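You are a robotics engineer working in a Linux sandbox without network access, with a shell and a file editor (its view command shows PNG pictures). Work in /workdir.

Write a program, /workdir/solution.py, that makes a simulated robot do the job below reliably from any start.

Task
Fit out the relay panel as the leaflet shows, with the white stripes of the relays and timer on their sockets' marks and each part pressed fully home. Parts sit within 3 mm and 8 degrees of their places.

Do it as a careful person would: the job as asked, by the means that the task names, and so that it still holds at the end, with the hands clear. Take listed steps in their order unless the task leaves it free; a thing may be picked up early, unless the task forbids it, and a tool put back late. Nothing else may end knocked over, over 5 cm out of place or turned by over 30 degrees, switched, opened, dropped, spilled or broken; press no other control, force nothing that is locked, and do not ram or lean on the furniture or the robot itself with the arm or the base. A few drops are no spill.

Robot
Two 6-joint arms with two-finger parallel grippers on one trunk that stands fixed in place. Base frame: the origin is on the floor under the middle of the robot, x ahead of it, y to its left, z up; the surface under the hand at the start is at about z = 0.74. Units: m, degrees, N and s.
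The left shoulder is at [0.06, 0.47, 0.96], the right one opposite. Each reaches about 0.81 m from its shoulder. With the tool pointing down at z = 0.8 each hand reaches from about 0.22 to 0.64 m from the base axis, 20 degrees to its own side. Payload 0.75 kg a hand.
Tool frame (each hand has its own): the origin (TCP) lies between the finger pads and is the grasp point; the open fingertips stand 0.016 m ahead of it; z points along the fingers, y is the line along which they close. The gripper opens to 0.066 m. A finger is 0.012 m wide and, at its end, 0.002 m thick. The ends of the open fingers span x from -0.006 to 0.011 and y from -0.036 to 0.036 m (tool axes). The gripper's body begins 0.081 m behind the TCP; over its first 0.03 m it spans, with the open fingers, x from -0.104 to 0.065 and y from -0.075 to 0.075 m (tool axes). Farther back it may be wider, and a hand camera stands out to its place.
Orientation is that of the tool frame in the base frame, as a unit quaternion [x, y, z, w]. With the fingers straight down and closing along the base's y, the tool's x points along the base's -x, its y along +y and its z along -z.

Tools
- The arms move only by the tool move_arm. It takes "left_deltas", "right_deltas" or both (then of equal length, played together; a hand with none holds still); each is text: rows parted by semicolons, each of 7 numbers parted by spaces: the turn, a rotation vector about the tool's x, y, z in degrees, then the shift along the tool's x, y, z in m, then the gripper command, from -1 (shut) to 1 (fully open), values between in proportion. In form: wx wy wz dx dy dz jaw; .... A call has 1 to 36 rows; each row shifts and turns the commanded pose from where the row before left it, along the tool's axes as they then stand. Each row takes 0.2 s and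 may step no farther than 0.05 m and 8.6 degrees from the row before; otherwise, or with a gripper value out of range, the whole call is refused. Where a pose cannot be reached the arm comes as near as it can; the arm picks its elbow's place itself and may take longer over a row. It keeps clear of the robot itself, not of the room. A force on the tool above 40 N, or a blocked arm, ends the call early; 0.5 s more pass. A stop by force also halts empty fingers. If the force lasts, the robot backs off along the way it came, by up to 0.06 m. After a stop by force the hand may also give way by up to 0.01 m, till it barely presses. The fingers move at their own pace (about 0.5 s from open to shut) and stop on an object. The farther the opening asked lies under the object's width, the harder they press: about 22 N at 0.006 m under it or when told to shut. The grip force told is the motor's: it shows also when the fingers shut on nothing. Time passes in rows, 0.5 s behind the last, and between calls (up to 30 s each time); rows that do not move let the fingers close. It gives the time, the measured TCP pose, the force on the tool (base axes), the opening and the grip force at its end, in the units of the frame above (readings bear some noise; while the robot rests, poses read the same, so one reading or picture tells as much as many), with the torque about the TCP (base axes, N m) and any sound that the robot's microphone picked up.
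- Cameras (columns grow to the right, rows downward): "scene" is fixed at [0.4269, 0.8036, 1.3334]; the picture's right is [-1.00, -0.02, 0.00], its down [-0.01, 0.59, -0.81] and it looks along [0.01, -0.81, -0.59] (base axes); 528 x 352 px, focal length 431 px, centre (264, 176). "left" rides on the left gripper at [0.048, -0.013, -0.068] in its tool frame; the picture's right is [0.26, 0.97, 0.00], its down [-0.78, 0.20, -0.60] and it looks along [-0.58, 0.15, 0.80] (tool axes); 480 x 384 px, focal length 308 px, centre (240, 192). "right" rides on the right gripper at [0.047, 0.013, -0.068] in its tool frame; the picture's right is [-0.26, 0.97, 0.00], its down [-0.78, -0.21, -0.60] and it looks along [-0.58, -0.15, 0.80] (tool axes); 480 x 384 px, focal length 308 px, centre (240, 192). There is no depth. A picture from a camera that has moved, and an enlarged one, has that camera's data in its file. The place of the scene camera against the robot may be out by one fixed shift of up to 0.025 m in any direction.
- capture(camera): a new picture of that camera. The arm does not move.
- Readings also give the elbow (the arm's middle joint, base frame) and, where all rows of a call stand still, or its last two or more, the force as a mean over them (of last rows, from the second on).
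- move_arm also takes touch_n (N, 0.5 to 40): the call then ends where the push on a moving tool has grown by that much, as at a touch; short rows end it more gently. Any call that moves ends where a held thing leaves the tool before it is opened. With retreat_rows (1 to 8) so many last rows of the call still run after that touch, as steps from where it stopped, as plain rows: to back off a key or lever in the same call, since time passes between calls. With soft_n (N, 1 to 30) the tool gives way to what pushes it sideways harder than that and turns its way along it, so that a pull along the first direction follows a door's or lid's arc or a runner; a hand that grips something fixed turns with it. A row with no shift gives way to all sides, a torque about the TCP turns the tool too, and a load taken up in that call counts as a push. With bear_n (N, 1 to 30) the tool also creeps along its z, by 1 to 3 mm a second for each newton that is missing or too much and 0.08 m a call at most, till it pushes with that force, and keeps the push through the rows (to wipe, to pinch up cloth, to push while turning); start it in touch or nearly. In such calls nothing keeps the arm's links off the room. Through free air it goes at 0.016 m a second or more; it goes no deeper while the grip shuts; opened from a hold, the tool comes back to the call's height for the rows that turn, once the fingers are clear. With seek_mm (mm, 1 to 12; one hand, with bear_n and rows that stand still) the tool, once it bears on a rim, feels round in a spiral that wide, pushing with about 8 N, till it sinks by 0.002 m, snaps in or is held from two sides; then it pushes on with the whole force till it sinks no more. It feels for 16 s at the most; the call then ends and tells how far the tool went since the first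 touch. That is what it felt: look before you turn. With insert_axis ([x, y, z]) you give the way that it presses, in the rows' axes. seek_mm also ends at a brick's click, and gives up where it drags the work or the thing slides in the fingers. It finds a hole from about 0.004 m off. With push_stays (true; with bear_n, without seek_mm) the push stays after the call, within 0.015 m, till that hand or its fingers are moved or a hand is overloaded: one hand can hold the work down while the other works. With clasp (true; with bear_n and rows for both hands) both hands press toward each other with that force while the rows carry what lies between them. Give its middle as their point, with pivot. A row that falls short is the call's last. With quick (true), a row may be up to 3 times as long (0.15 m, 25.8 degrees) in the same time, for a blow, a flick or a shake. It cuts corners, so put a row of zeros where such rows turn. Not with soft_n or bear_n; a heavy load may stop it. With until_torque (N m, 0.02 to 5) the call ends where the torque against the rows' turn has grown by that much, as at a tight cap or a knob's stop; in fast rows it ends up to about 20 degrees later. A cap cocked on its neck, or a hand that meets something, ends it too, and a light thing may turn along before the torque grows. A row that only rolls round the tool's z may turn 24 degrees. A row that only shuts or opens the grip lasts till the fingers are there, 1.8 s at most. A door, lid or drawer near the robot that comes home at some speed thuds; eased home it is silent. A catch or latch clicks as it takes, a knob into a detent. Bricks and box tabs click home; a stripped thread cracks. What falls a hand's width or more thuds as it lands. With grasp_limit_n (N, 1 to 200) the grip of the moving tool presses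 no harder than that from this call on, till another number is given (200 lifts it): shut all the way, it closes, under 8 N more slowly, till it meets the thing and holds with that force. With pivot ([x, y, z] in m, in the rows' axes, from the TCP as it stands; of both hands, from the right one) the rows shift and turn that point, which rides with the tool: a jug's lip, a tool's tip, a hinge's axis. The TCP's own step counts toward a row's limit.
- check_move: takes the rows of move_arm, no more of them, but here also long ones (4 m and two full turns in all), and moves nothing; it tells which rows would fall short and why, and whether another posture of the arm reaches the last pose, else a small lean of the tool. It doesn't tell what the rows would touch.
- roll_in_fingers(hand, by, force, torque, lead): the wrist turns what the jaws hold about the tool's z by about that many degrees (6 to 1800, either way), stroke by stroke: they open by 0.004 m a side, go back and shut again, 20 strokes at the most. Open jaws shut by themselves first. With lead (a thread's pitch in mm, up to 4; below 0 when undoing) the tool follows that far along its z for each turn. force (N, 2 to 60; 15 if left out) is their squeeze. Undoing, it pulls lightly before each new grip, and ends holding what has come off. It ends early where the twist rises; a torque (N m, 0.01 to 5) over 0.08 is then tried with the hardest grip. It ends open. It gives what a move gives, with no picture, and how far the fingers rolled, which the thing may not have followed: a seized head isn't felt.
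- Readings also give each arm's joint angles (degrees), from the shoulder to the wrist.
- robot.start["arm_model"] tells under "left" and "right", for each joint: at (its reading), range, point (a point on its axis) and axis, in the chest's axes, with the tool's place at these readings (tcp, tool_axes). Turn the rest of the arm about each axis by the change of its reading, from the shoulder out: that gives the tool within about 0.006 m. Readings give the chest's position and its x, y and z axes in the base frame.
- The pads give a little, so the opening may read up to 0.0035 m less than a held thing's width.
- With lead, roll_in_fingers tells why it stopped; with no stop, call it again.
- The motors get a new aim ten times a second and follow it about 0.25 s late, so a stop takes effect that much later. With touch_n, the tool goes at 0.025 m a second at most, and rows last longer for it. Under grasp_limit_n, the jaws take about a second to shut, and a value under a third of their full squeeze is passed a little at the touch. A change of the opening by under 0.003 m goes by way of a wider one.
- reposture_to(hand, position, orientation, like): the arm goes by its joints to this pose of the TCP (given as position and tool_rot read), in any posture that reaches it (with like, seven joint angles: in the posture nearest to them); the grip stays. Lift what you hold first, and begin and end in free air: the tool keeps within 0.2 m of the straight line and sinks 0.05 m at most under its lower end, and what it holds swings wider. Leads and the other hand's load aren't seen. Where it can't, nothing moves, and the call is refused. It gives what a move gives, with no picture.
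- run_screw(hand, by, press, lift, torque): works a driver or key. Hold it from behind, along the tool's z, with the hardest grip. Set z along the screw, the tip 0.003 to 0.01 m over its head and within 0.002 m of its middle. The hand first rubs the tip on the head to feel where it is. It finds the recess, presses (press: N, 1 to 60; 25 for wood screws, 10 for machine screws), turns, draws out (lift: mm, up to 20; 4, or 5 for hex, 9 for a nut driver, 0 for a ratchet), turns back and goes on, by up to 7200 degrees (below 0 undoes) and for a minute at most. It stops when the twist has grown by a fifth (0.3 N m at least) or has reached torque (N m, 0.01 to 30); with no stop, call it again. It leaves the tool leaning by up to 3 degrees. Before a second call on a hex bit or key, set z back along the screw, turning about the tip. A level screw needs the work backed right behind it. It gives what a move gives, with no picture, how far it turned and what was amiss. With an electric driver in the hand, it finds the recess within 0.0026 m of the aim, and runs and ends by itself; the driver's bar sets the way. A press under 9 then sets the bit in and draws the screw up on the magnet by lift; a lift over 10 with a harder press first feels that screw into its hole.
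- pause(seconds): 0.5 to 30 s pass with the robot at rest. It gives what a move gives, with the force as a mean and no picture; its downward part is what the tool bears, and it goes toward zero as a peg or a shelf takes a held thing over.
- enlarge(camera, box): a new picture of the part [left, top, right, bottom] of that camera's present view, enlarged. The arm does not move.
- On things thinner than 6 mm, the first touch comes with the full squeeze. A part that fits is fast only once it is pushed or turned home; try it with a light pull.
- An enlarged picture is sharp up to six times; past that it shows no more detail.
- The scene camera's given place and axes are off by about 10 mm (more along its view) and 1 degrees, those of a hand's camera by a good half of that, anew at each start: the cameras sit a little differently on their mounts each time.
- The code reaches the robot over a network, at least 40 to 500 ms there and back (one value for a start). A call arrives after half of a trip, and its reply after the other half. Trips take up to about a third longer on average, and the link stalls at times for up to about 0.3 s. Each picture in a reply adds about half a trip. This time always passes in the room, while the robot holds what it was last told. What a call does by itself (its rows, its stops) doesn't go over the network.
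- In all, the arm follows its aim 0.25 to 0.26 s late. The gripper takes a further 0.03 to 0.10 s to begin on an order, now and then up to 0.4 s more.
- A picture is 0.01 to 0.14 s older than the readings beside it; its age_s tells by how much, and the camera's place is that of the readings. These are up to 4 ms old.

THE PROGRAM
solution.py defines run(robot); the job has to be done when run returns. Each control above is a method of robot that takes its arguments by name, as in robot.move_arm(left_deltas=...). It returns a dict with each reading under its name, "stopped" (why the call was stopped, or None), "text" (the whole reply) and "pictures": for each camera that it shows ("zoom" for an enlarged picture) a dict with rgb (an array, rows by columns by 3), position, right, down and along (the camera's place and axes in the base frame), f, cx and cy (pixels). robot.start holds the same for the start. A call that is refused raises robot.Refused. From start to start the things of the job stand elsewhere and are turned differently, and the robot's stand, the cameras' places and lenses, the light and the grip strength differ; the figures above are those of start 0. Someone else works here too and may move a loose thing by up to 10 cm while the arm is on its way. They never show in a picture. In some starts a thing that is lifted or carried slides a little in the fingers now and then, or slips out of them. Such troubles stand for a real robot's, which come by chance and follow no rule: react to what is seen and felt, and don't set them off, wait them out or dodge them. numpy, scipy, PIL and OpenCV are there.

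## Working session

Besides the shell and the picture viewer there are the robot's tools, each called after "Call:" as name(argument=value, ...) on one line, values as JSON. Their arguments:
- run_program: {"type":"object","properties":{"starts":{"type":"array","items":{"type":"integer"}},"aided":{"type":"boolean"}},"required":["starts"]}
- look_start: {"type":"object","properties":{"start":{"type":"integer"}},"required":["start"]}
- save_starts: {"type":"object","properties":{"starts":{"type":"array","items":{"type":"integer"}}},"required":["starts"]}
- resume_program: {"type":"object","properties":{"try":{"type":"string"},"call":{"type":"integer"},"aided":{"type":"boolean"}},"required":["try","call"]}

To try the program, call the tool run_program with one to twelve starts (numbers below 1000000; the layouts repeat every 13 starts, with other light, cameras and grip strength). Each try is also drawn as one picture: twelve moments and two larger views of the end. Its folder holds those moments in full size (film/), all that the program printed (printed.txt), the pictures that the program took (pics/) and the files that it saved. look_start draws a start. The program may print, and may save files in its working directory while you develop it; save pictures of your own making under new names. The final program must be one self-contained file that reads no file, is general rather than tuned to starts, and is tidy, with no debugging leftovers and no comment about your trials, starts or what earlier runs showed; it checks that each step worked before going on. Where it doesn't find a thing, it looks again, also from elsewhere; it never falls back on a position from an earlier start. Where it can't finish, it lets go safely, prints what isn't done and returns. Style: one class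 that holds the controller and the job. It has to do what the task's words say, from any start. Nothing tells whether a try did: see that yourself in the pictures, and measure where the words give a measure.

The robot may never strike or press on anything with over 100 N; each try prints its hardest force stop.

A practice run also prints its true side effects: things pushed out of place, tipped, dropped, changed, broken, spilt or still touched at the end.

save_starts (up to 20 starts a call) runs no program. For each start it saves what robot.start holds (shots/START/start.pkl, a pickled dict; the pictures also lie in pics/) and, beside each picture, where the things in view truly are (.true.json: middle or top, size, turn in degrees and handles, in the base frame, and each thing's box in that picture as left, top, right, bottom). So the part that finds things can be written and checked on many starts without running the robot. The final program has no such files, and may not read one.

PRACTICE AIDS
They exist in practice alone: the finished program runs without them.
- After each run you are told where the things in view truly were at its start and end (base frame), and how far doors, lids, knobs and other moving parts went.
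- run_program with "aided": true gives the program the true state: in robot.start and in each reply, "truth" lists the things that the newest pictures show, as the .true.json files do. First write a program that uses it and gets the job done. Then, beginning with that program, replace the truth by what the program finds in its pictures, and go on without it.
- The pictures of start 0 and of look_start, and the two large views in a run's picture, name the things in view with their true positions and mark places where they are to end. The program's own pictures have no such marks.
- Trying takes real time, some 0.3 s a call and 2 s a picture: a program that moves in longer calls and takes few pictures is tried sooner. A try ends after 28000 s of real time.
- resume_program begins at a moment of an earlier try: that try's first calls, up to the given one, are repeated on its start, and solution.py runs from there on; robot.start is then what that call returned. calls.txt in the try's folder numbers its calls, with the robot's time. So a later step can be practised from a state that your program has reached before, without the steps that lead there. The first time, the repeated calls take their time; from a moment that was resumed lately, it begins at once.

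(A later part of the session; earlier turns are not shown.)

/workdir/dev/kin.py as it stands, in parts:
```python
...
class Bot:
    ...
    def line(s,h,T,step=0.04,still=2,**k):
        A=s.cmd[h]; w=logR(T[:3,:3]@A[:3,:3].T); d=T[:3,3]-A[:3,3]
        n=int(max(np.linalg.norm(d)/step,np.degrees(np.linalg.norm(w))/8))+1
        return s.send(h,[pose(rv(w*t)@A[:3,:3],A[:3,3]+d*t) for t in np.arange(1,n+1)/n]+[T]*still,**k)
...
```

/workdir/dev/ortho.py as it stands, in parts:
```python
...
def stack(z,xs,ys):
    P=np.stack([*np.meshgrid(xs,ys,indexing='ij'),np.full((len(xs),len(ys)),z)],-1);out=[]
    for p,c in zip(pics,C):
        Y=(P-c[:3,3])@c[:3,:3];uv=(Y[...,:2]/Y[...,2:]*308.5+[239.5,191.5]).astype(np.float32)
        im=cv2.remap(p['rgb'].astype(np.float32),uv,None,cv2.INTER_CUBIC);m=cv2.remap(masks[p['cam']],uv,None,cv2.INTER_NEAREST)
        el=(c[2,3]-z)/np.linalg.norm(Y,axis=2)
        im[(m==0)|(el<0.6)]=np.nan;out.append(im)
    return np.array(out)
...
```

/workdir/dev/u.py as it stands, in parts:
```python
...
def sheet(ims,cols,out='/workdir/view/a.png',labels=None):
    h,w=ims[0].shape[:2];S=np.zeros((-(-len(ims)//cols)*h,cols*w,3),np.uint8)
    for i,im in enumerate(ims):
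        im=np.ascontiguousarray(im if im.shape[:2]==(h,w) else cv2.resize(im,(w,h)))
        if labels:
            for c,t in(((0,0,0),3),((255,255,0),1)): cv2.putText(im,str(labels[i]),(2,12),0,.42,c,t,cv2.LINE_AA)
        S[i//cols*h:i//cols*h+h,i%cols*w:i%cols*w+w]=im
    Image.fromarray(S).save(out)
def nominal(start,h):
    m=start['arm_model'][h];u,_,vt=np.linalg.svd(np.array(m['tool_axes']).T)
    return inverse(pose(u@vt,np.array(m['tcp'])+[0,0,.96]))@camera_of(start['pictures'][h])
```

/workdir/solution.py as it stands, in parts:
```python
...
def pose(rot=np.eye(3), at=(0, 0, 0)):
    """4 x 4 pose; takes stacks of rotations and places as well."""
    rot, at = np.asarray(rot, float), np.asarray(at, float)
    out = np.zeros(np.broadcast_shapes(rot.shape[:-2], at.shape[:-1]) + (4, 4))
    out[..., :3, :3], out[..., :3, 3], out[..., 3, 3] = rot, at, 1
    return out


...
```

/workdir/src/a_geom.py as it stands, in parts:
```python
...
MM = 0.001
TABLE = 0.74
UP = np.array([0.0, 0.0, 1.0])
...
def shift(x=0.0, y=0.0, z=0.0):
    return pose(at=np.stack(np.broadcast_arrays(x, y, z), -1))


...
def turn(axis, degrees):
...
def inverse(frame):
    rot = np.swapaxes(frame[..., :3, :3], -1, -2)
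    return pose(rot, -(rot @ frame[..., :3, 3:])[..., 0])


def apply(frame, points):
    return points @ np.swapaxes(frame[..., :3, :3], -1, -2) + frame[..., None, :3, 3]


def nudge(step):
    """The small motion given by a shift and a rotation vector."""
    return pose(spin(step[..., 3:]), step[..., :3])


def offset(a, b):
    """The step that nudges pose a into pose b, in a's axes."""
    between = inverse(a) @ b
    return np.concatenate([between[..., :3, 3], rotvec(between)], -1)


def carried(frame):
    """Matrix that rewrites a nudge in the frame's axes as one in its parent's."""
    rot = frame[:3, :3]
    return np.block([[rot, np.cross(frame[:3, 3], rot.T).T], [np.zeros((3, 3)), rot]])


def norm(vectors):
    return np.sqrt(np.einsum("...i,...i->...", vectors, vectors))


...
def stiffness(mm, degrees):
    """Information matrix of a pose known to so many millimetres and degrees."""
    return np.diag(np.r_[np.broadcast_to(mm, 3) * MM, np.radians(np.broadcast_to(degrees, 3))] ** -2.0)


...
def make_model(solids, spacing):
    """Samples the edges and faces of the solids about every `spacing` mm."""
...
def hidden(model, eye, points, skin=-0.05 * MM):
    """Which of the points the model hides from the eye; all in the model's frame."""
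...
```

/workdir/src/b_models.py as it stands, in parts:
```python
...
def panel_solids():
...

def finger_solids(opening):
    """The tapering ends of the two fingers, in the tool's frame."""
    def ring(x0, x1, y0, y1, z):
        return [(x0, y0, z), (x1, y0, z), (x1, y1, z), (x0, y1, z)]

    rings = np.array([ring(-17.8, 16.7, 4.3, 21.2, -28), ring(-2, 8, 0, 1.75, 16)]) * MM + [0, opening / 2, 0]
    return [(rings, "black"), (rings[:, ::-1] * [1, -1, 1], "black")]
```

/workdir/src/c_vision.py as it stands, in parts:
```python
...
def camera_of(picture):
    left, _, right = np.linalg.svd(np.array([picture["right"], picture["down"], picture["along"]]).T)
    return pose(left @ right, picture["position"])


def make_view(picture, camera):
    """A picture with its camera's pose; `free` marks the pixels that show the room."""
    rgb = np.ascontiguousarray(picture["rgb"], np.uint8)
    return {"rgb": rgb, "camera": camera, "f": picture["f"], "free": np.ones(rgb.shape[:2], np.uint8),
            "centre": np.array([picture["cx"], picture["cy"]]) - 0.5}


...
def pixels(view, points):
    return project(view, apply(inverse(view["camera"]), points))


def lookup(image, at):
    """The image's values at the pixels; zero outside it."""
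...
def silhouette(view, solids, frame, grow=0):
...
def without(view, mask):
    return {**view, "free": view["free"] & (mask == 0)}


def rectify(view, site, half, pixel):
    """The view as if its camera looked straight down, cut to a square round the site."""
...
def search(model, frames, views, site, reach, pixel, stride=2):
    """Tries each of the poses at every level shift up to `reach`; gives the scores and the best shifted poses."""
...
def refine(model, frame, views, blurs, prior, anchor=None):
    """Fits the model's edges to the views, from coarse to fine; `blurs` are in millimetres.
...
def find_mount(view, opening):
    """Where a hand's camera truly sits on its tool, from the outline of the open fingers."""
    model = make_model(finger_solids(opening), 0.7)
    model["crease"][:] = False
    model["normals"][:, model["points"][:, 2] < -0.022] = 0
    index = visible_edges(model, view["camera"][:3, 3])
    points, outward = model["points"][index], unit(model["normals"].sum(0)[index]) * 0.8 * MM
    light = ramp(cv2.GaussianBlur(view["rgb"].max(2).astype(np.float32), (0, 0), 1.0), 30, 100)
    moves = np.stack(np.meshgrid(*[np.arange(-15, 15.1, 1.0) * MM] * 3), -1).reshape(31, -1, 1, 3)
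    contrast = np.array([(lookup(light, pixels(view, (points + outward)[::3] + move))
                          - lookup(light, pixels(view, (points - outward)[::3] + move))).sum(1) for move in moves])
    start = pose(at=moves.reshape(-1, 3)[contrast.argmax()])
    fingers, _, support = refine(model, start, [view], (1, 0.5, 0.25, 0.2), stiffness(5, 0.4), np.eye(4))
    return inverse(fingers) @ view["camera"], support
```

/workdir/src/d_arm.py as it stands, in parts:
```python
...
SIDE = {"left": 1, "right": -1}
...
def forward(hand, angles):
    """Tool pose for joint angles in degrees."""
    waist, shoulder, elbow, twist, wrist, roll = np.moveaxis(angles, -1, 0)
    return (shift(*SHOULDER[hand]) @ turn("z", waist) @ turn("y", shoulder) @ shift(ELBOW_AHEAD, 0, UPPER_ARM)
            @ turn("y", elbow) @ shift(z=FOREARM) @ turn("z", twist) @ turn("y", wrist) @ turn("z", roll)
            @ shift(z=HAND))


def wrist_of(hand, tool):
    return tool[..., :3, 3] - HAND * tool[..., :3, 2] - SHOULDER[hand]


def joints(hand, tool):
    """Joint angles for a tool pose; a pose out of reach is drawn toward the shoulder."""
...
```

View /workdir/view/a.png

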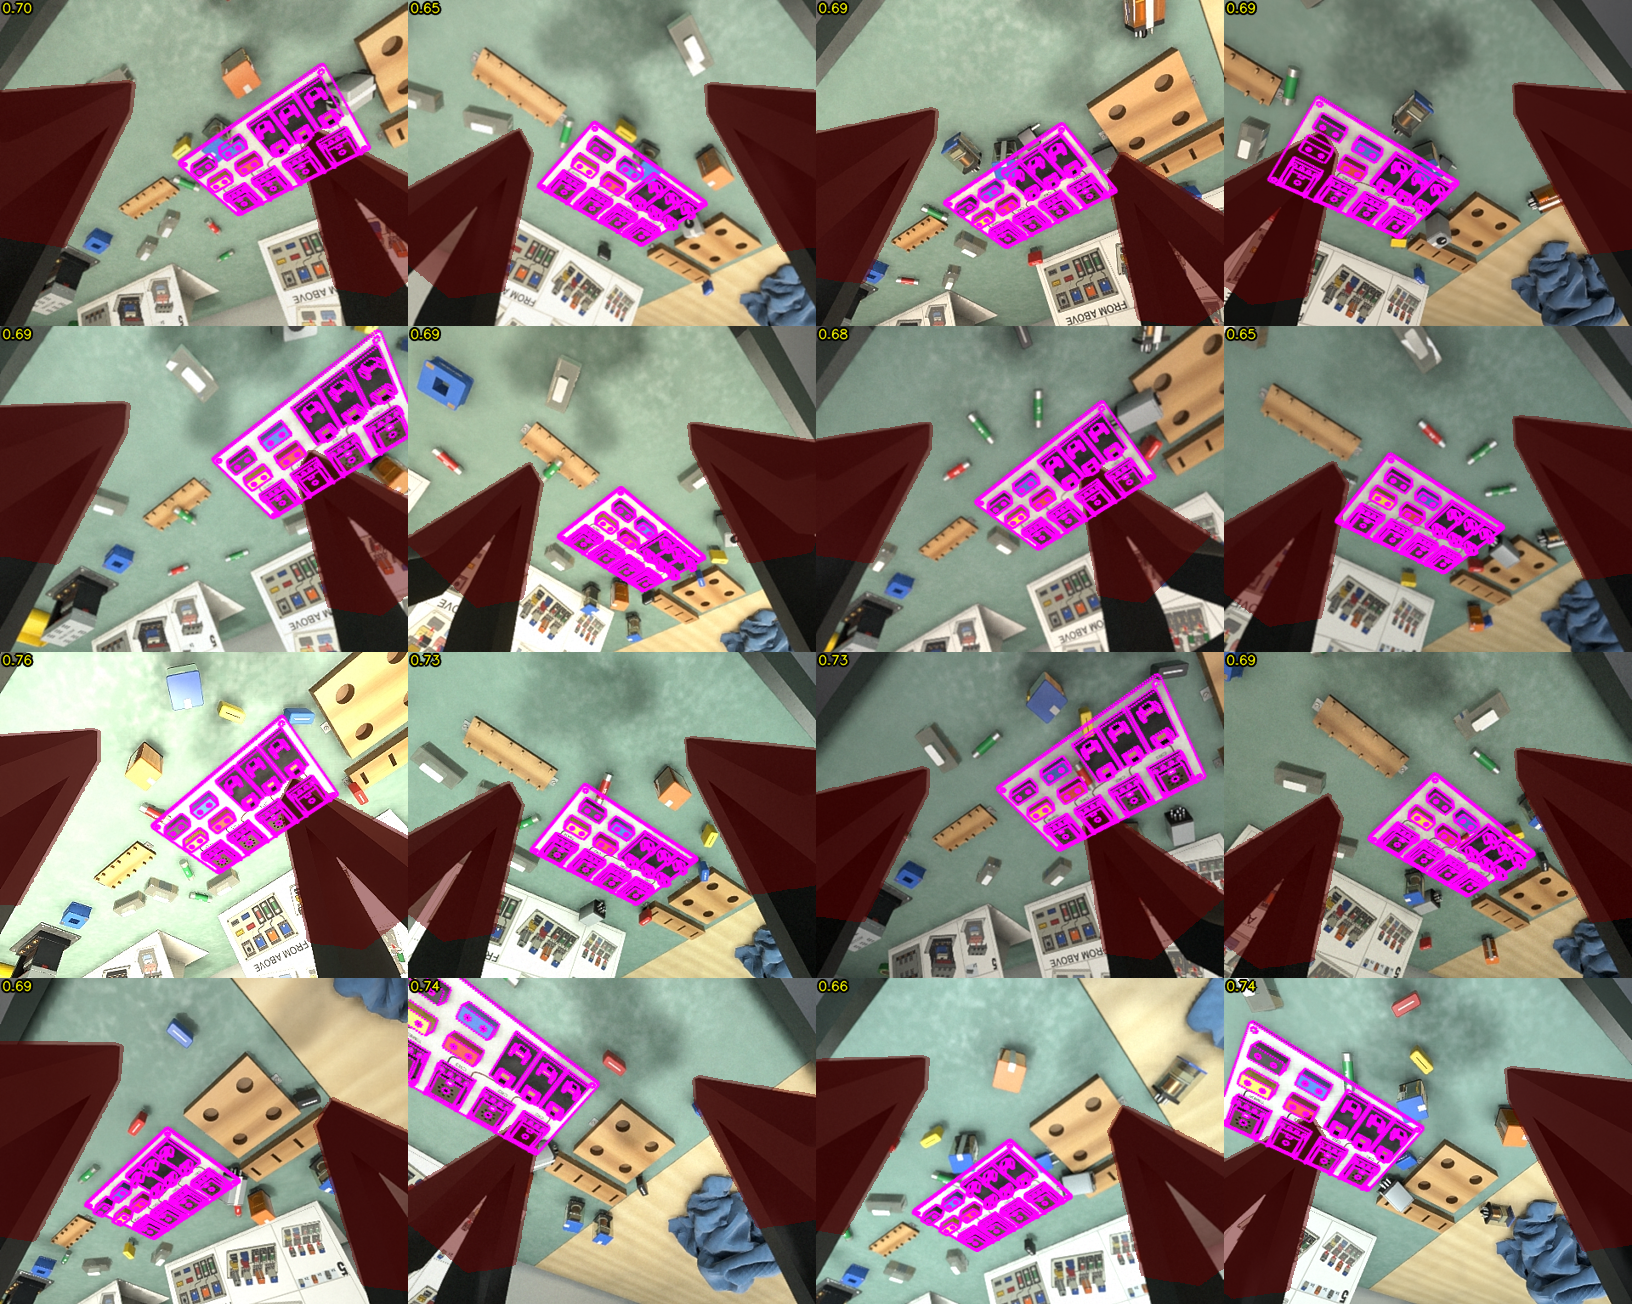

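```bash
cd /workdir; python3 - <<'E'
p='src/b_models.py';s=open(p).read()
s=s[:s.index('def finger_solids')]+'''def finger_solids(opening):
    """The tapering ends of the two fingers and then their shafts, in the tool's frame."""
    def ring(x0, x1, y0, y1, z):
        return [(x0, y0, z), (x1, y0, z), (x1, y1, z), (x0, y1, z)]

    rings = np.array([ring(-29, 28, 4.3, 29, -50), ring(-17.8, 16.7, 4.3, 21.2, -28), ring(-2, 8, 0, 1.75, 16)])
    rings = rings * MM + [0, opening / 2, 0]
    return [(piece, "black") for pair in (rings[1:], rings[:2]) for piece in (pair, pair[:, ::-1] * [1, -1, 1])]
'''
open(p,'w').write(s)
p='src/c_vision.py';s=open(p).read()
s=s.replace("make_model(finger_solids(opening), 0.7)","make_model(finger_solids(opening)[:2], 0.7)")
s=s.replace("moves = np.stack(np.meshgrid(*[np.arange(-15, 15.1, 1.0) * MM] * 3), -1).reshape(31, -1, 1, 3)","moves = np.stack(np.meshgrid(*[np.linspace(-22, 22, 41) * MM] * 3), -1).reshape(41, -1, 1, 3)")
open(p,'w').write(s)
E
cat > dev/t_cal.py <<'E'
from u import *
from scipy.optimize import least_squares
fine=make_model(panel_solids(),3);rough=make_model(panel_solids(),9)
k=~hidden(rough,np.array([0,0,9.]),rough['spots']+rough['spot_normals']*1e-4)
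for n in('spots','spot_normals','colours'):rough[n]=rough[n][k]
def loads(h,q):
    T=forward(h,q);w=wrist_of(h,T);r=np.radians(q)
    com=T[...,:3,:3]@[-.015,0,.08];F=turn('z',q[...,0])@turn('y',q[...,1]+q[...,2]);G=F@turn('z',q[...,3]);m=np.cross(com,-UP)
    out=np.hypot(w[...,0],w[...,1])
    return np.stack([0*out,out/.5,np.sin(r[...,1]+r[...,2]),(m*F[...,:3,2]).sum(-1)/.08,(m*G[...,:3,1]).sum(-1)/.08,(m*T[...,:3,2]).sum(-1)/.08],-1)
def cam(h,q,x,M):
    a=x[3:].reshape(2,-1)[int(h=='right')];L=loads(h,q)
    return forward(h,q+a[:6]+a[12:18]*L+a[18:24]*np.tanh(L*20)+a[24:30]*np.sin(np.radians(q))+a[30:36]*np.cos(np.radians(q)))@shift(z=.01)@nudge(a[6:12]/U)@shift(z=-.01)@M[h]
def Pn(x): return shift(x[0]/1e3,x[1]/1e3,TABLE)@turn('z',x[2])
def solve(S,x,M,ex=(0,0,0)):
    sd=np.r_[1e3,1e3,30,np.tile(np.r_[1.5,1.5,1.5,4,4,4,.15,.15,.15,.3,.3,.3,[ex[0]]*6,[ex[1]]*6,[ex[2]]*12],2)];on=sd>0
    G={h:[np.array(a) for a in zip(*[s[1:4] for s in S if s[0]==h])] for h in SIDE if any(s[0]==h for s in S)}
    def f(y,raw=False):
        x=np.zeros(len(sd));x[on]=y;o=[y/sd[on]];R=[]
        for h,(q,C,W) in G.items():
            e=offset(cam(h,q,x,M),Pn(x)@C);o.append((W@e[...,None]).ravel());R.append(offset(Pn(x),cam(h,q,x,M)@inverse(C))*U)
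        return (x,np.vstack(R),np.concatenate(o)) if raw else np.concatenate(o)
    return f(least_squares(f,x[on],loss='soft_l1',f_scale=2,max_nfev=15).x,True)
OUT={}
for fn in sorted(glob.glob('/workdir/runs/011*/data.pkl')):
    D=pickle.load(open(fn,'rb'));N={h:nominal(D['start'],h) for h in SIDE};M={h:find_mount(make_view(D['start']['pictures'][h],N[h]),.066)[0] for h in SIDE}
    x=np.zeros(75);x[0]=500;S=[];V=[]
    for i in [4,5,3,2,1,0,6,7,8,9,10,11,12,13,14]+[19,20,18,17,16,15]+list(range(21,30)):
        p=D['pics'][i];h=p['cam'];q=joints(h,camera_of(p)@inverse(N[h]));c=cam(h,q,x,M);v=make_view(p,c);v=without(v,silhouette(v,finger_solids(.066),c@inverse(M[h]),3));V.append((h,q,v));T=Pn(x);n=sum(s[0]==h for s in S)
        if n==0:
            sc,fr=search(rough,shift(.5,0,.74)@turn('z',np.arange(-24,25,4)),[v],np.array([.5,0,.755]),.26,.005);T=fr[sc.argmax()]
        vis=lookup(v['free'],pixels(v,apply(T,rough['spots']))).mean()
        if vis<.25: continue
        T,H,sup=refine(fine,T,[v],(6,4,2.5,1.5,.8),stiffness(20,4))
        if sup<.55: print('low',i,sup,vis);continue
        C=inverse(T)@c;A=carried(inverse(C));cov=A@np.linalg.inv(H/20)@A.T+np.linalg.inv(stiffness(.4,.1))
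        S.append((h,q,C,np.linalg.cholesky(np.linalg.inv(cov)).T,i))
        if n<8:x,R,o=solve(S,x,M)
    out=[]
    for ex in((.5,0,0),(0,.5,0),(0,0,.5),(0,0,0)):
        x,R,o=solve(S,x,M,ex);out.append((o**2).sum())
    print(fn[-11:-9],len(S),np.array(out),x[:3],R.std(0),np.abs(R).max(0),'\n   ',x[3:15],'\n   ',x[39:51])
    for h,q,v in V: v['camera']=cam(h,q,x,M);v['hand']=h
    OUT[fn[-11:-9]]=(Pn(x),[v for _,_,v in V],list({(t['name'],tuple(np.round(t.get('centre',[0]),2))):t for p in D['pics'] for t in (p['truth']['things'] if isinstance(p['truth'],dict) else p['truth'])}.values()))
pickle.dump(OUT,open('survey.pkl','wb'))
E
cd dev; time python3 t_cal.py
```

```text
26 16 [24.38 23.58 22.6  24.99] [535.09  55.23  -0.42] [0.48 0.63 0.59 0.11 0.13 0.07] [1.11 1.51 1.22 0.22 0.3  0.14] 
    [-0.41  0.21 -0.24 -0.22 -2.28  0.37 -0.02  0.04 -0.    0.02  0.03  0.  ] 
    [ 0.64  0.33 -0.06 -3.56 -0.38  2.96  0.02  0.06 -0.   -0.18 -0.02  0.02]
low 5 0.4662259108317786 0.28308823529411764
low 3 0.48707472284606007 1.0
low 2 0.4452661420833681 1.0
low 7 0.48037527347638437 1.0
low 8 0.4047146681344619 0.6654411764705882
low 11 0.3343764761662117 0.8639705882352942
low 12 0.41081707293536535 0.3602941176470588
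27 11 [30.78 30.46 30.68 32.33] [532.35 -37.12  -0.24] [0.57 0.59 0.72 0.14 0.16 0.08] [0.97 1.28 1.38 0.31 0.42 0.17] 
    [-0.25 -0.22  0.89  0.77 -1.04 -1.44  0.02  0.02  0.   -0.04  0.03 -0.01] 
    [-1.26  0.19 -0.4   3.92 -0.12  0.42  0.08 -0.12  0.   -0.27  0.06  0.  ]
low 5 0.39090885418402177 0.75
low 3 0.3132987405255276 0.4264705882352941
low 2 0.3878653562520261 1.0
low 1 0.40395141950193 0.34191176470588236
low 7 0.2967995349172099 1.0
low 8 0.23584261887399124 0.8639705882352942
low 10 0.24286535494935582 0.3235294117647059
low 11 0.22929909048920477 0.9448529411764706
low 12 0.22175511941899995 0.25
low 14 0.44552715098880197 0.9191176470588235
low 18 0.34093823696941816 1.0
low 17 0.33834439746562844 0.8823529411764706
low 22 0.19857984057672995 1.0
low 23 0.29580232403555423 0.5845588235294118
low 24 0.07371489330181119 0.2647058823529412
low 26 0.21149072070856145 0.875
low 27 0.1083796309669296 0.4742647058823529
low 29 0.25552509317226574 0.5808823529411765
28 2 [869.38 465.02 244.26  54.53] [550.49 105.27 -14.  ] [0.12 0.57 0.14 0.06 0.13 0.01] [0.51 1.14 0.26 0.15 0.15 0.03] 
    [ 0.6   1.16 -1.16  2.78 -2.05 16.12 -0.    0.   -0.    0.04  0.06  0.03] 
    [ 5.7  -2.28  3.04 -0.32  0.32 14.21  0.01  0.    0.    0.02 -0.15  0.03]
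29 17 [32.58 32.37 30.19 34.16] [529.48  63.53   0.27] [0.54 0.53 1.31 0.19 0.25 0.06] [1.14 1.2  4.07 0.7  0.8  0.14] 
    [-0.4   0.36 -0.23  1.99  0.82  0.75  0.07  0.02  0.   -0.    0.01  0.  ] 
    [-0.5  -0.11  0.16  1.82 -0.46  0.19  0.03  0.04 -0.   -0.13 -0.05  0.  ]
low 5 0.4871181546383637 0.7058823529411765
low 1 0.509600257893288 0.41544117647058826
low 7 0.5494523737784691 1.0
31 13 [345.2  346.18 323.47 356.7 ] [529.57  57.65  -0.76] [2.25 4.21 2.39 0.27 0.36 0.13] [ 7.45 14.95  8.22  0.78  0.9   0.38] 
    [-1.26  0.85 -2.16  4.11  2.48 -0.25  0.11 -0.09 -0.   -0.28  0.55 -0.  ] 
    [-0.51  0.1  -0.02  0.49  1.47  2.28  0.   -0.06  0.   -0.19  0.01  0.01]
low 5 0.3010046898675224 0.8933823529411765
low 3 0.35365544419374845 0.5110294117647058
low 2 0.3851592090843593 1.0
low 7 0.3225713880546299 0.7830882352941176
low 8 0.29703673264853797 0.9338235294117647
low 11 0.4288524664582344 0.9705882352941176
low 12 0.38921528959978774 0.4117647058823529
low 18 0.5219703946695061 1.0
low 17 0.5423063093187733 0.8897058823529411
low 22 0.39010556850339967 1.0
low 26 0.3061375630699105 0.9227941176470589
low 29 0.4506420767141863 0.45955882352941174
32 5 [106.89  99.01 100.42 109.59] [462.98  81.46  -4.77] [1.19 1.33 0.94 0.4  0.71 0.18] [2.61 3.17 2.31 0.96 1.14 0.42] 
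    [-2.68 -0.86  1.32 -2.95 -3.11  1.73  0.01  0.02 -0.   -0.04 -0.25  0.01] 
    [ 2.97 -4.31  4.5   1.25  1.15  5.65  0.02 -0.03  0.01 -0.07 -1.32  0.03]
low 3 0.4533674808291265 0.5551470588235294
low 2 0.37179854343261554 0.7977941176470589
low 7 0.33983474650572465 1.0
low 8 0.3804510716171052 0.8786764705882353
low 11 0.2445448500413835 0.5183823529411765
low 20 0.3743785618446933 0.8823529411764706
low 18 0.412397444832068 0.47794117647058826
low 17 0.36078698810736 0.9963235294117647
low 16 0.42348854963656507 0.28308823529411764
low 22 0.4088791010898758 1.0
low 23 0.3824517592357157 0.9595588235294118
low 25 0.3047881639118056 0.6323529411764706
low 26 0.3310701335886007 0.9779411764705882
low 27 0.3963206658871908 0.375
low 29 0.3951482400484652 0.9926470588235294
33 2 [2925.26 2783.81  690.48   96.82] [ 512.51 -172.26    7.74] [0.71 2.57 0.58 0.06 0.22 0.01] [2.76 6.23 1.5  0.16 0.3  0.02] 
    [-2.   -0.75  1.16  0.57 -1.15 -4.11  0.01 -0.    0.   -0.02 -0.18 -0.02] 
    [ -2.62   0.34   0.15   1.15  -2.18 -11.38  -0.01  -0.01  -0.    -0.11   0.1   -0.03]
low 3 0.48680463276260766 0.6102941176470589
low 2 0.3762339685949715 0.8161764705882353
low 7 0.29058974368759016 1.0
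low 8 0.33514881776511973 0.5477941176470589
low 11 0.3143762413705547 0.5955882352941176
low 12 0.24584003055393264 0.25735294117647056
low 14 0.2900727245018237 0.38235294117647056
low 20 0.35920356554865274 0.7757352941176471
low 18 0.5086191071514042 0.4742647058823529
low 17 0.3857328018817992 1.0
low 16 0.4782254138581953 0.28308823529411764
low 22 0.41282684264969044 1.0
low 23 0.34690132934161333 0.9338235294117647
low 26 0.3424842073235426 0.9595588235294118
low 27 0.42458648972402824 0.5330882352941176
35 3 [42.36  4.04  3.6   4.32] [ 529.09 -137.23    0.11] [0.41 0.31 0.25 0.1  0.06 0.  ] [0.59 0.44 0.4  0.16 0.08 0.  ] 
    [ 0.25 -0.06  0.16  0.4   1.26  0.85  0.    0.   -0.    0.01  0.    0.  ] 
    [ 0.03 -0.11  0.69  1.23 -1.06  2.58  0.02  0.02  0.   -0.21  0.04  0.01]
real	0m46.631s
user	0m45.513s
sys	0m1.196s
```

```bash
cd /workdir/dev; python3 - <<'E'
s=open('t_cal.py').read()
s=s.replace("    return f(least_squares(f,x[on],loss='soft_l1',f_scale=2,max_nfev=15).x,True)","""    y=x[on].copy()
    for it in range(3):
        r=f(y);J=np.array([(f(y+d)-r)/1e-3 for d in np.eye(len(y))*1e-3]).T;w=np.ones(len(r))
        if it: w[len(y):]=np.repeat(1/(1+(r[len(y):].reshape(-1,6)**2).sum(1)/20),6)
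        y-=np.linalg.solve(J.T*w@J,J.T@(w*r))
    return f(y,True)""")
s=s.replace("        T,H,sup=refine(","        if 0<n<5:\n            sc,fr=search(rough,T@turn('z',np.arange(-8,9,2)),[v],T[:3,3],.04,.004);T=fr[sc.argmax()]\n        T,H,sup=refine(").replace(",'\\n   ',x[3:15],'\\n   ',x[39:51])",",'\\n   ',x[3:9],x[39:45])").replace("print('low',i,sup,vis)","print('low %d %.2f %.2f'%(i,sup,vis),end=';')")
open('t_cal.py','w').write(s)
E
time python3 t_cal.py
```

```text
26 16 [25.04 24.23 23.12 25.72] [535.06  55.19  -0.42] [0.48 0.63 0.59 0.11 0.14 0.07] [1.1  1.52 1.21 0.22 0.3  0.13] 
    [-0.41  0.21 -0.24 -0.22 -2.27  0.37] [ 0.64  0.32 -0.05 -3.56 -0.38  2.96]
27 16 [56.21 55.25 51.39 64.16] [532.51 -39.29  -0.17] [0.78 0.64 1.17 0.14 0.21 0.09] [1.84 1.52 3.57 0.36 0.48 0.21] 
    [-0.27  0.37 -0.12  0.69 -0.62 -1.56] [-1.47 -0.04 -0.08  3.91 -0.21  0.18]
28 19 [36.93 36.99 31.35 37.84] [531.78 157.13  -0.53] [0.6  1.   0.95 0.19 0.27 0.06] [1.43 3.15 2.36 0.53 0.83 0.14] 
    [-1.39  0.45 -0.38  2.77 -1.12  0.78] [ 0.19  0.37 -0.35 -0.75  0.78 -4.78]
29 17 [32.82 32.7  30.43 34.47] [529.48  63.54   0.27] [0.54 0.53 1.32 0.19 0.26 0.07] [1.13 1.17 4.1  0.7  0.81 0.14] 
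    [-0.4   0.36 -0.24  1.99  0.83  0.75] [-0.49 -0.11  0.15  1.82 -0.45  0.2 ]
low 1 0.50 0.42;31 16 [137.74 131.91 124.92 140.5 ] [525.67  60.26  -0.27] [0.92 1.09 1.17 0.26 0.35 0.09] [1.94 1.67 2.58 0.87 0.66 0.24] 
    [-1.34  0.08 -1.2   3.93  2.46 -0.8 ] [-0.17 -0.01  0.13  0.47  1.42  2.15]
32 19 [40.64 39.72 36.08 42.9 ] [488.48 106.46  -0.26] [0.65 0.5  0.86 0.16 0.25 0.1 ] [1.39 1.28 2.85 0.33 0.94 0.23] 
    [ 0.73  0.    0.07 -2.61 -2.74  0.62] [-0.81 -0.06  0.1   0.52 -0.87 -2.56]
33 19 [30.18 30.87 27.93 31.76] [ 484.21 -187.12    0.24] [0.56 0.76 0.62 0.14 0.19 0.08] [1.32 1.64 1.3  0.37 0.32 0.16] 
    [ 0.13 -0.42  0.87  0.46 -1.51  5.53] [-0.19  0.03  0.21  1.25 -1.57 -1.5 ]
35 18 [55.82 54.51 48.26 57.7 ] [ 529.23 -136.49    0.23] [0.7  0.9  0.83 0.22 0.18 0.06] [1.2  2.22 1.81 0.49 0.45 0.13] 
    [0.27 0.08 0.05 0.4  1.25 0.72] [-0.42 -0.2   0.53  1.7  -0.96  1.97]
real	0m37.664s
user	0m36.700s
sys	0m0.964s
```

```bash
cd /workdir/dev; cat > t_ortho.py <<'E'
from u import *
O=pickle.load(open('survey.pkl','rb'));ims=[]
for key,site in(('28',(0,.23,.02)),('32',(0,.23,.02)),('33',(-.05,-.24,.006)),('29',(-.05,-.24,.006))):
    P,V,_=O[key];V=[{**v,'camera':inverse(P)@v['camera']} for v in V];site=np.array(site)
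    R=[rectify(v,site,.125,.000333) for v in V];R=[r for r in R if r['free'].mean()>.3]
    w=[r['free'][...,None]/norm(r['camera'][:3,3]-site)**8 for r in R];im=(sum(a*r['rgb'] for a,r in zip(w,R))/(sum(w)+1e-9)).astype(np.uint8)
    for k in range(-120,121,20):
        p=375+3*k;cv2.line(im,(p,0),(p,8),(0,0,0));cv2.line(im,(0,p),(8,p),(0,0,0));cv2.putText(im,str(int(k+site[0]*1e3)),(p-12,22),0,.4,(0,0,0));cv2.putText(im,str(int(-k+site[1]*1e3)),(10,p+4),0,.4,(0,0,0))
    ims.append(im)
sheet(ims,2)
E
python3 t_ortho.py
```

```text
(no output)
```

View /workdir/view/a.png

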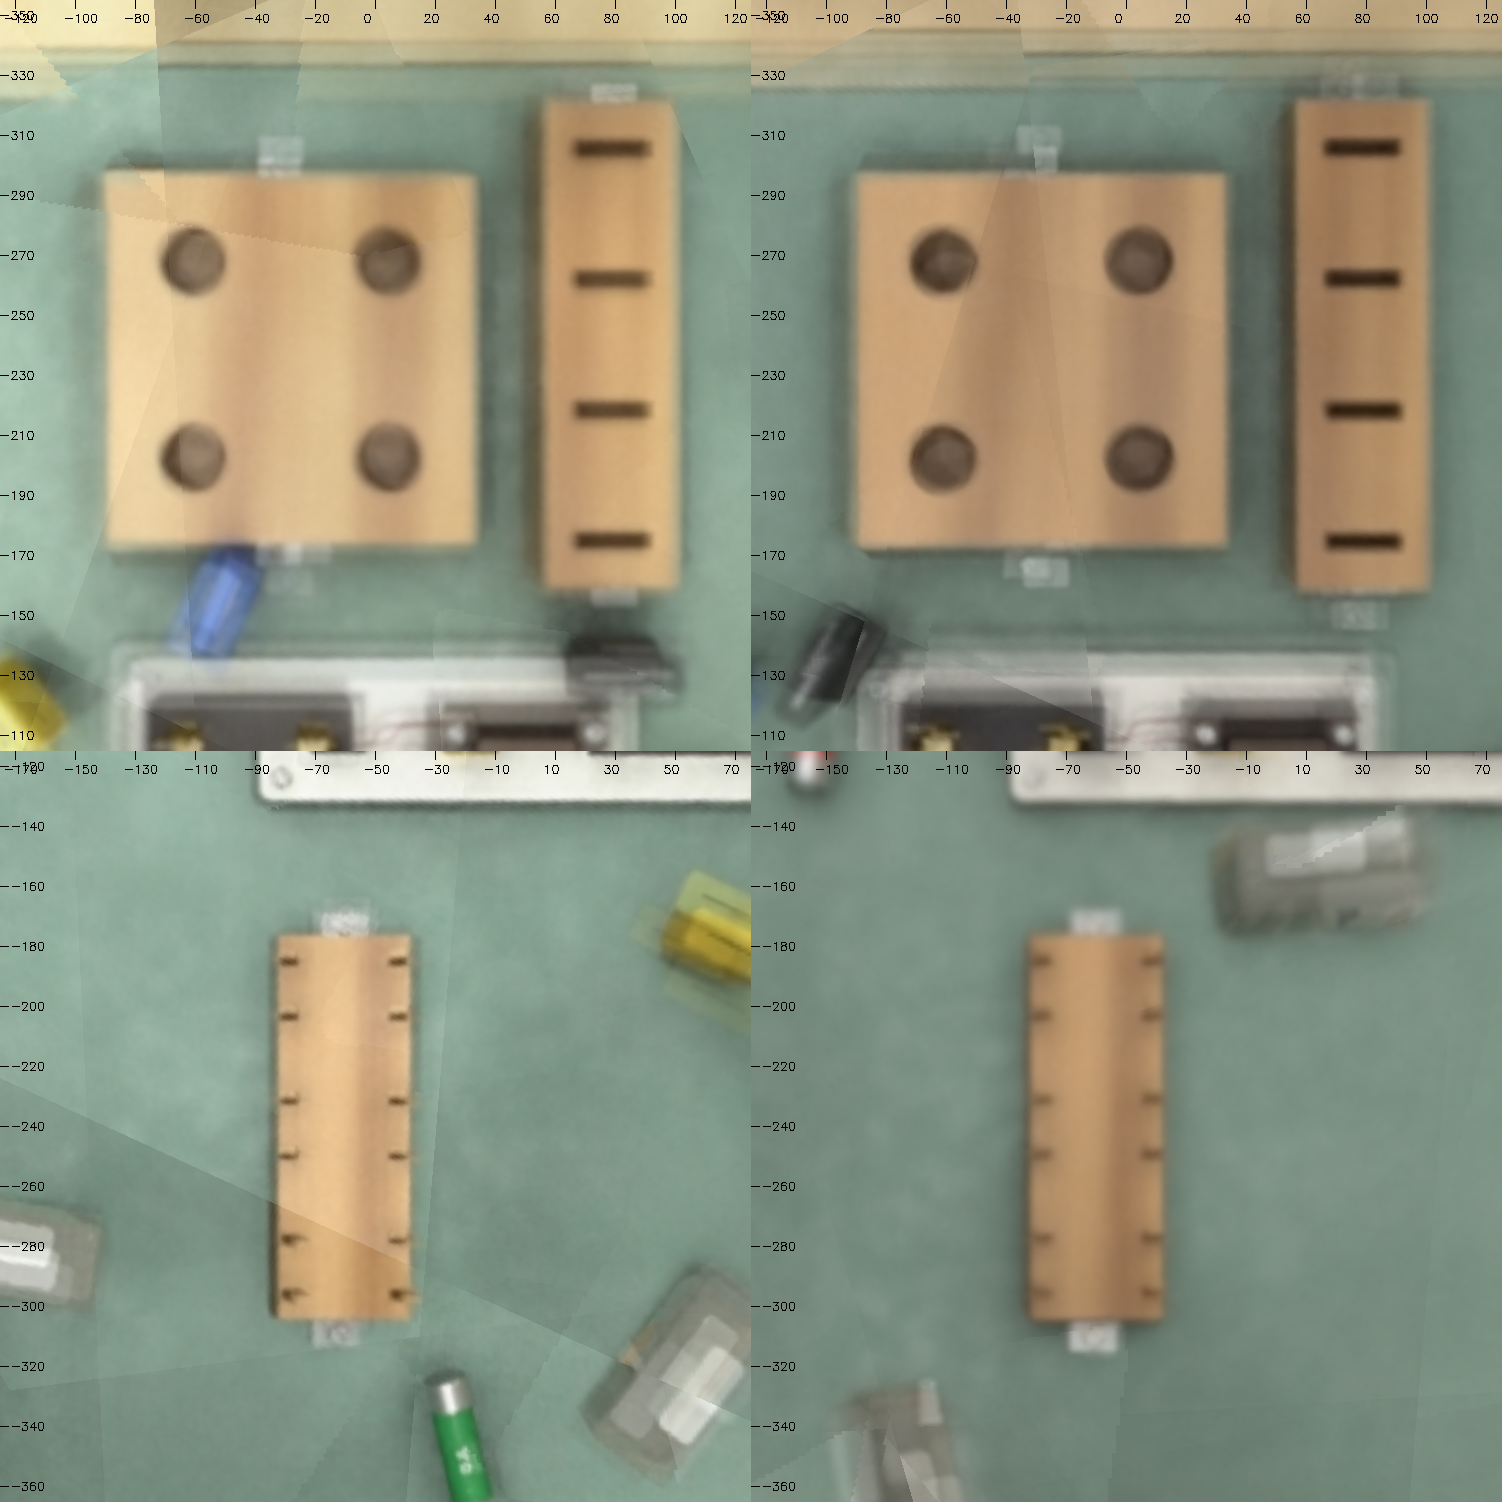

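```bash
cd /workdir/dev; cat > t_sag.py <<'E'
from u import *
A=[]
for fn in glob.glob('/workdir/runs/011*/data.pkl')+['/workdir/runs/006_start4/data.pkl','/workdir/runs/007_start17/data.pkl']:
    D=pickle.load(open(fn,'rb'));prev={}
    for l in D['log']:
        h=l['h'];r=l['r'];q=joints(h,pose(Rotation.from_quat(r[h+'_tool_rot']).as_matrix(),r[h+'_position']));c=joints(h,l['cmd'])
        if h in prev and not r['stopped'] and np.abs(c-q).max()<4 and q[4]>20:
            T=forward(h,q);rad=turn('z',q[0])[:3,0]
            A.append((c-q,c-prev[h],[np.sin(np.radians(q[1]+11)),np.sin(np.radians(q[1]+q[2])),T[:3,2]@rad,T[:3,2]@turn('z',q[0])[:3,1],0,0]))
        prev[h]=c
E,d,L=np.array(A).transpose(1,0,2)
for j,cols in enumerate(([],[0,1,2],[1,2],[3],[2],[])):
    k=np.abs(d[:,j])>3;X=np.c_[np.sign(d[k,j]),L[k][:,cols]];w=np.linalg.lstsq(X,E[k,j],rcond=None)[0];print(j,k.sum(),w,(E[k,j]-X@w).std())
D=pickle.load(open('/workdir/runs/008_start6/data.pkl','rb'));print([p['read']['left_opening'] for p in D['pics'] if p['tag']=='fing' and p['cam']=='left'])
E
python3 t_sag.py; grep -n "jaw" ../runs/008_start6/solution.py | head -3; grep -n -A12 "touch\|gently" ../runs/010_start6/log.txt | cut -c1-400 | head -5
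```

```text
0 313 [-0.11] 0.4979791485737522
1 140 [ 0.71 -0.74  0.18 -0.04] 0.3838469974660227
2 136 [ 0.23  0.02 -0.39] 0.5338414686354217
3 39 [ 0.11 -0.06] 0.4325729590467239
4 100 [0.01 0.03] 1.0744372517213399
5 132 [-0.08] 0.6090628434503317
[0.066, 0.05, 0.033, 0.02, 0.012, 0.0]
22:        for jaw in(1,0.5,0,-0.4,-0.65,-1):
23:            b.send(h,[b.cmd[h]]*4,jaw=jaw); b.snap(h,tag='fing'); b.snap(h,[120,60,360,252],tag='fingz')
24:        b.send(h,[b.cmd[h]]*4,jaw=1)
```

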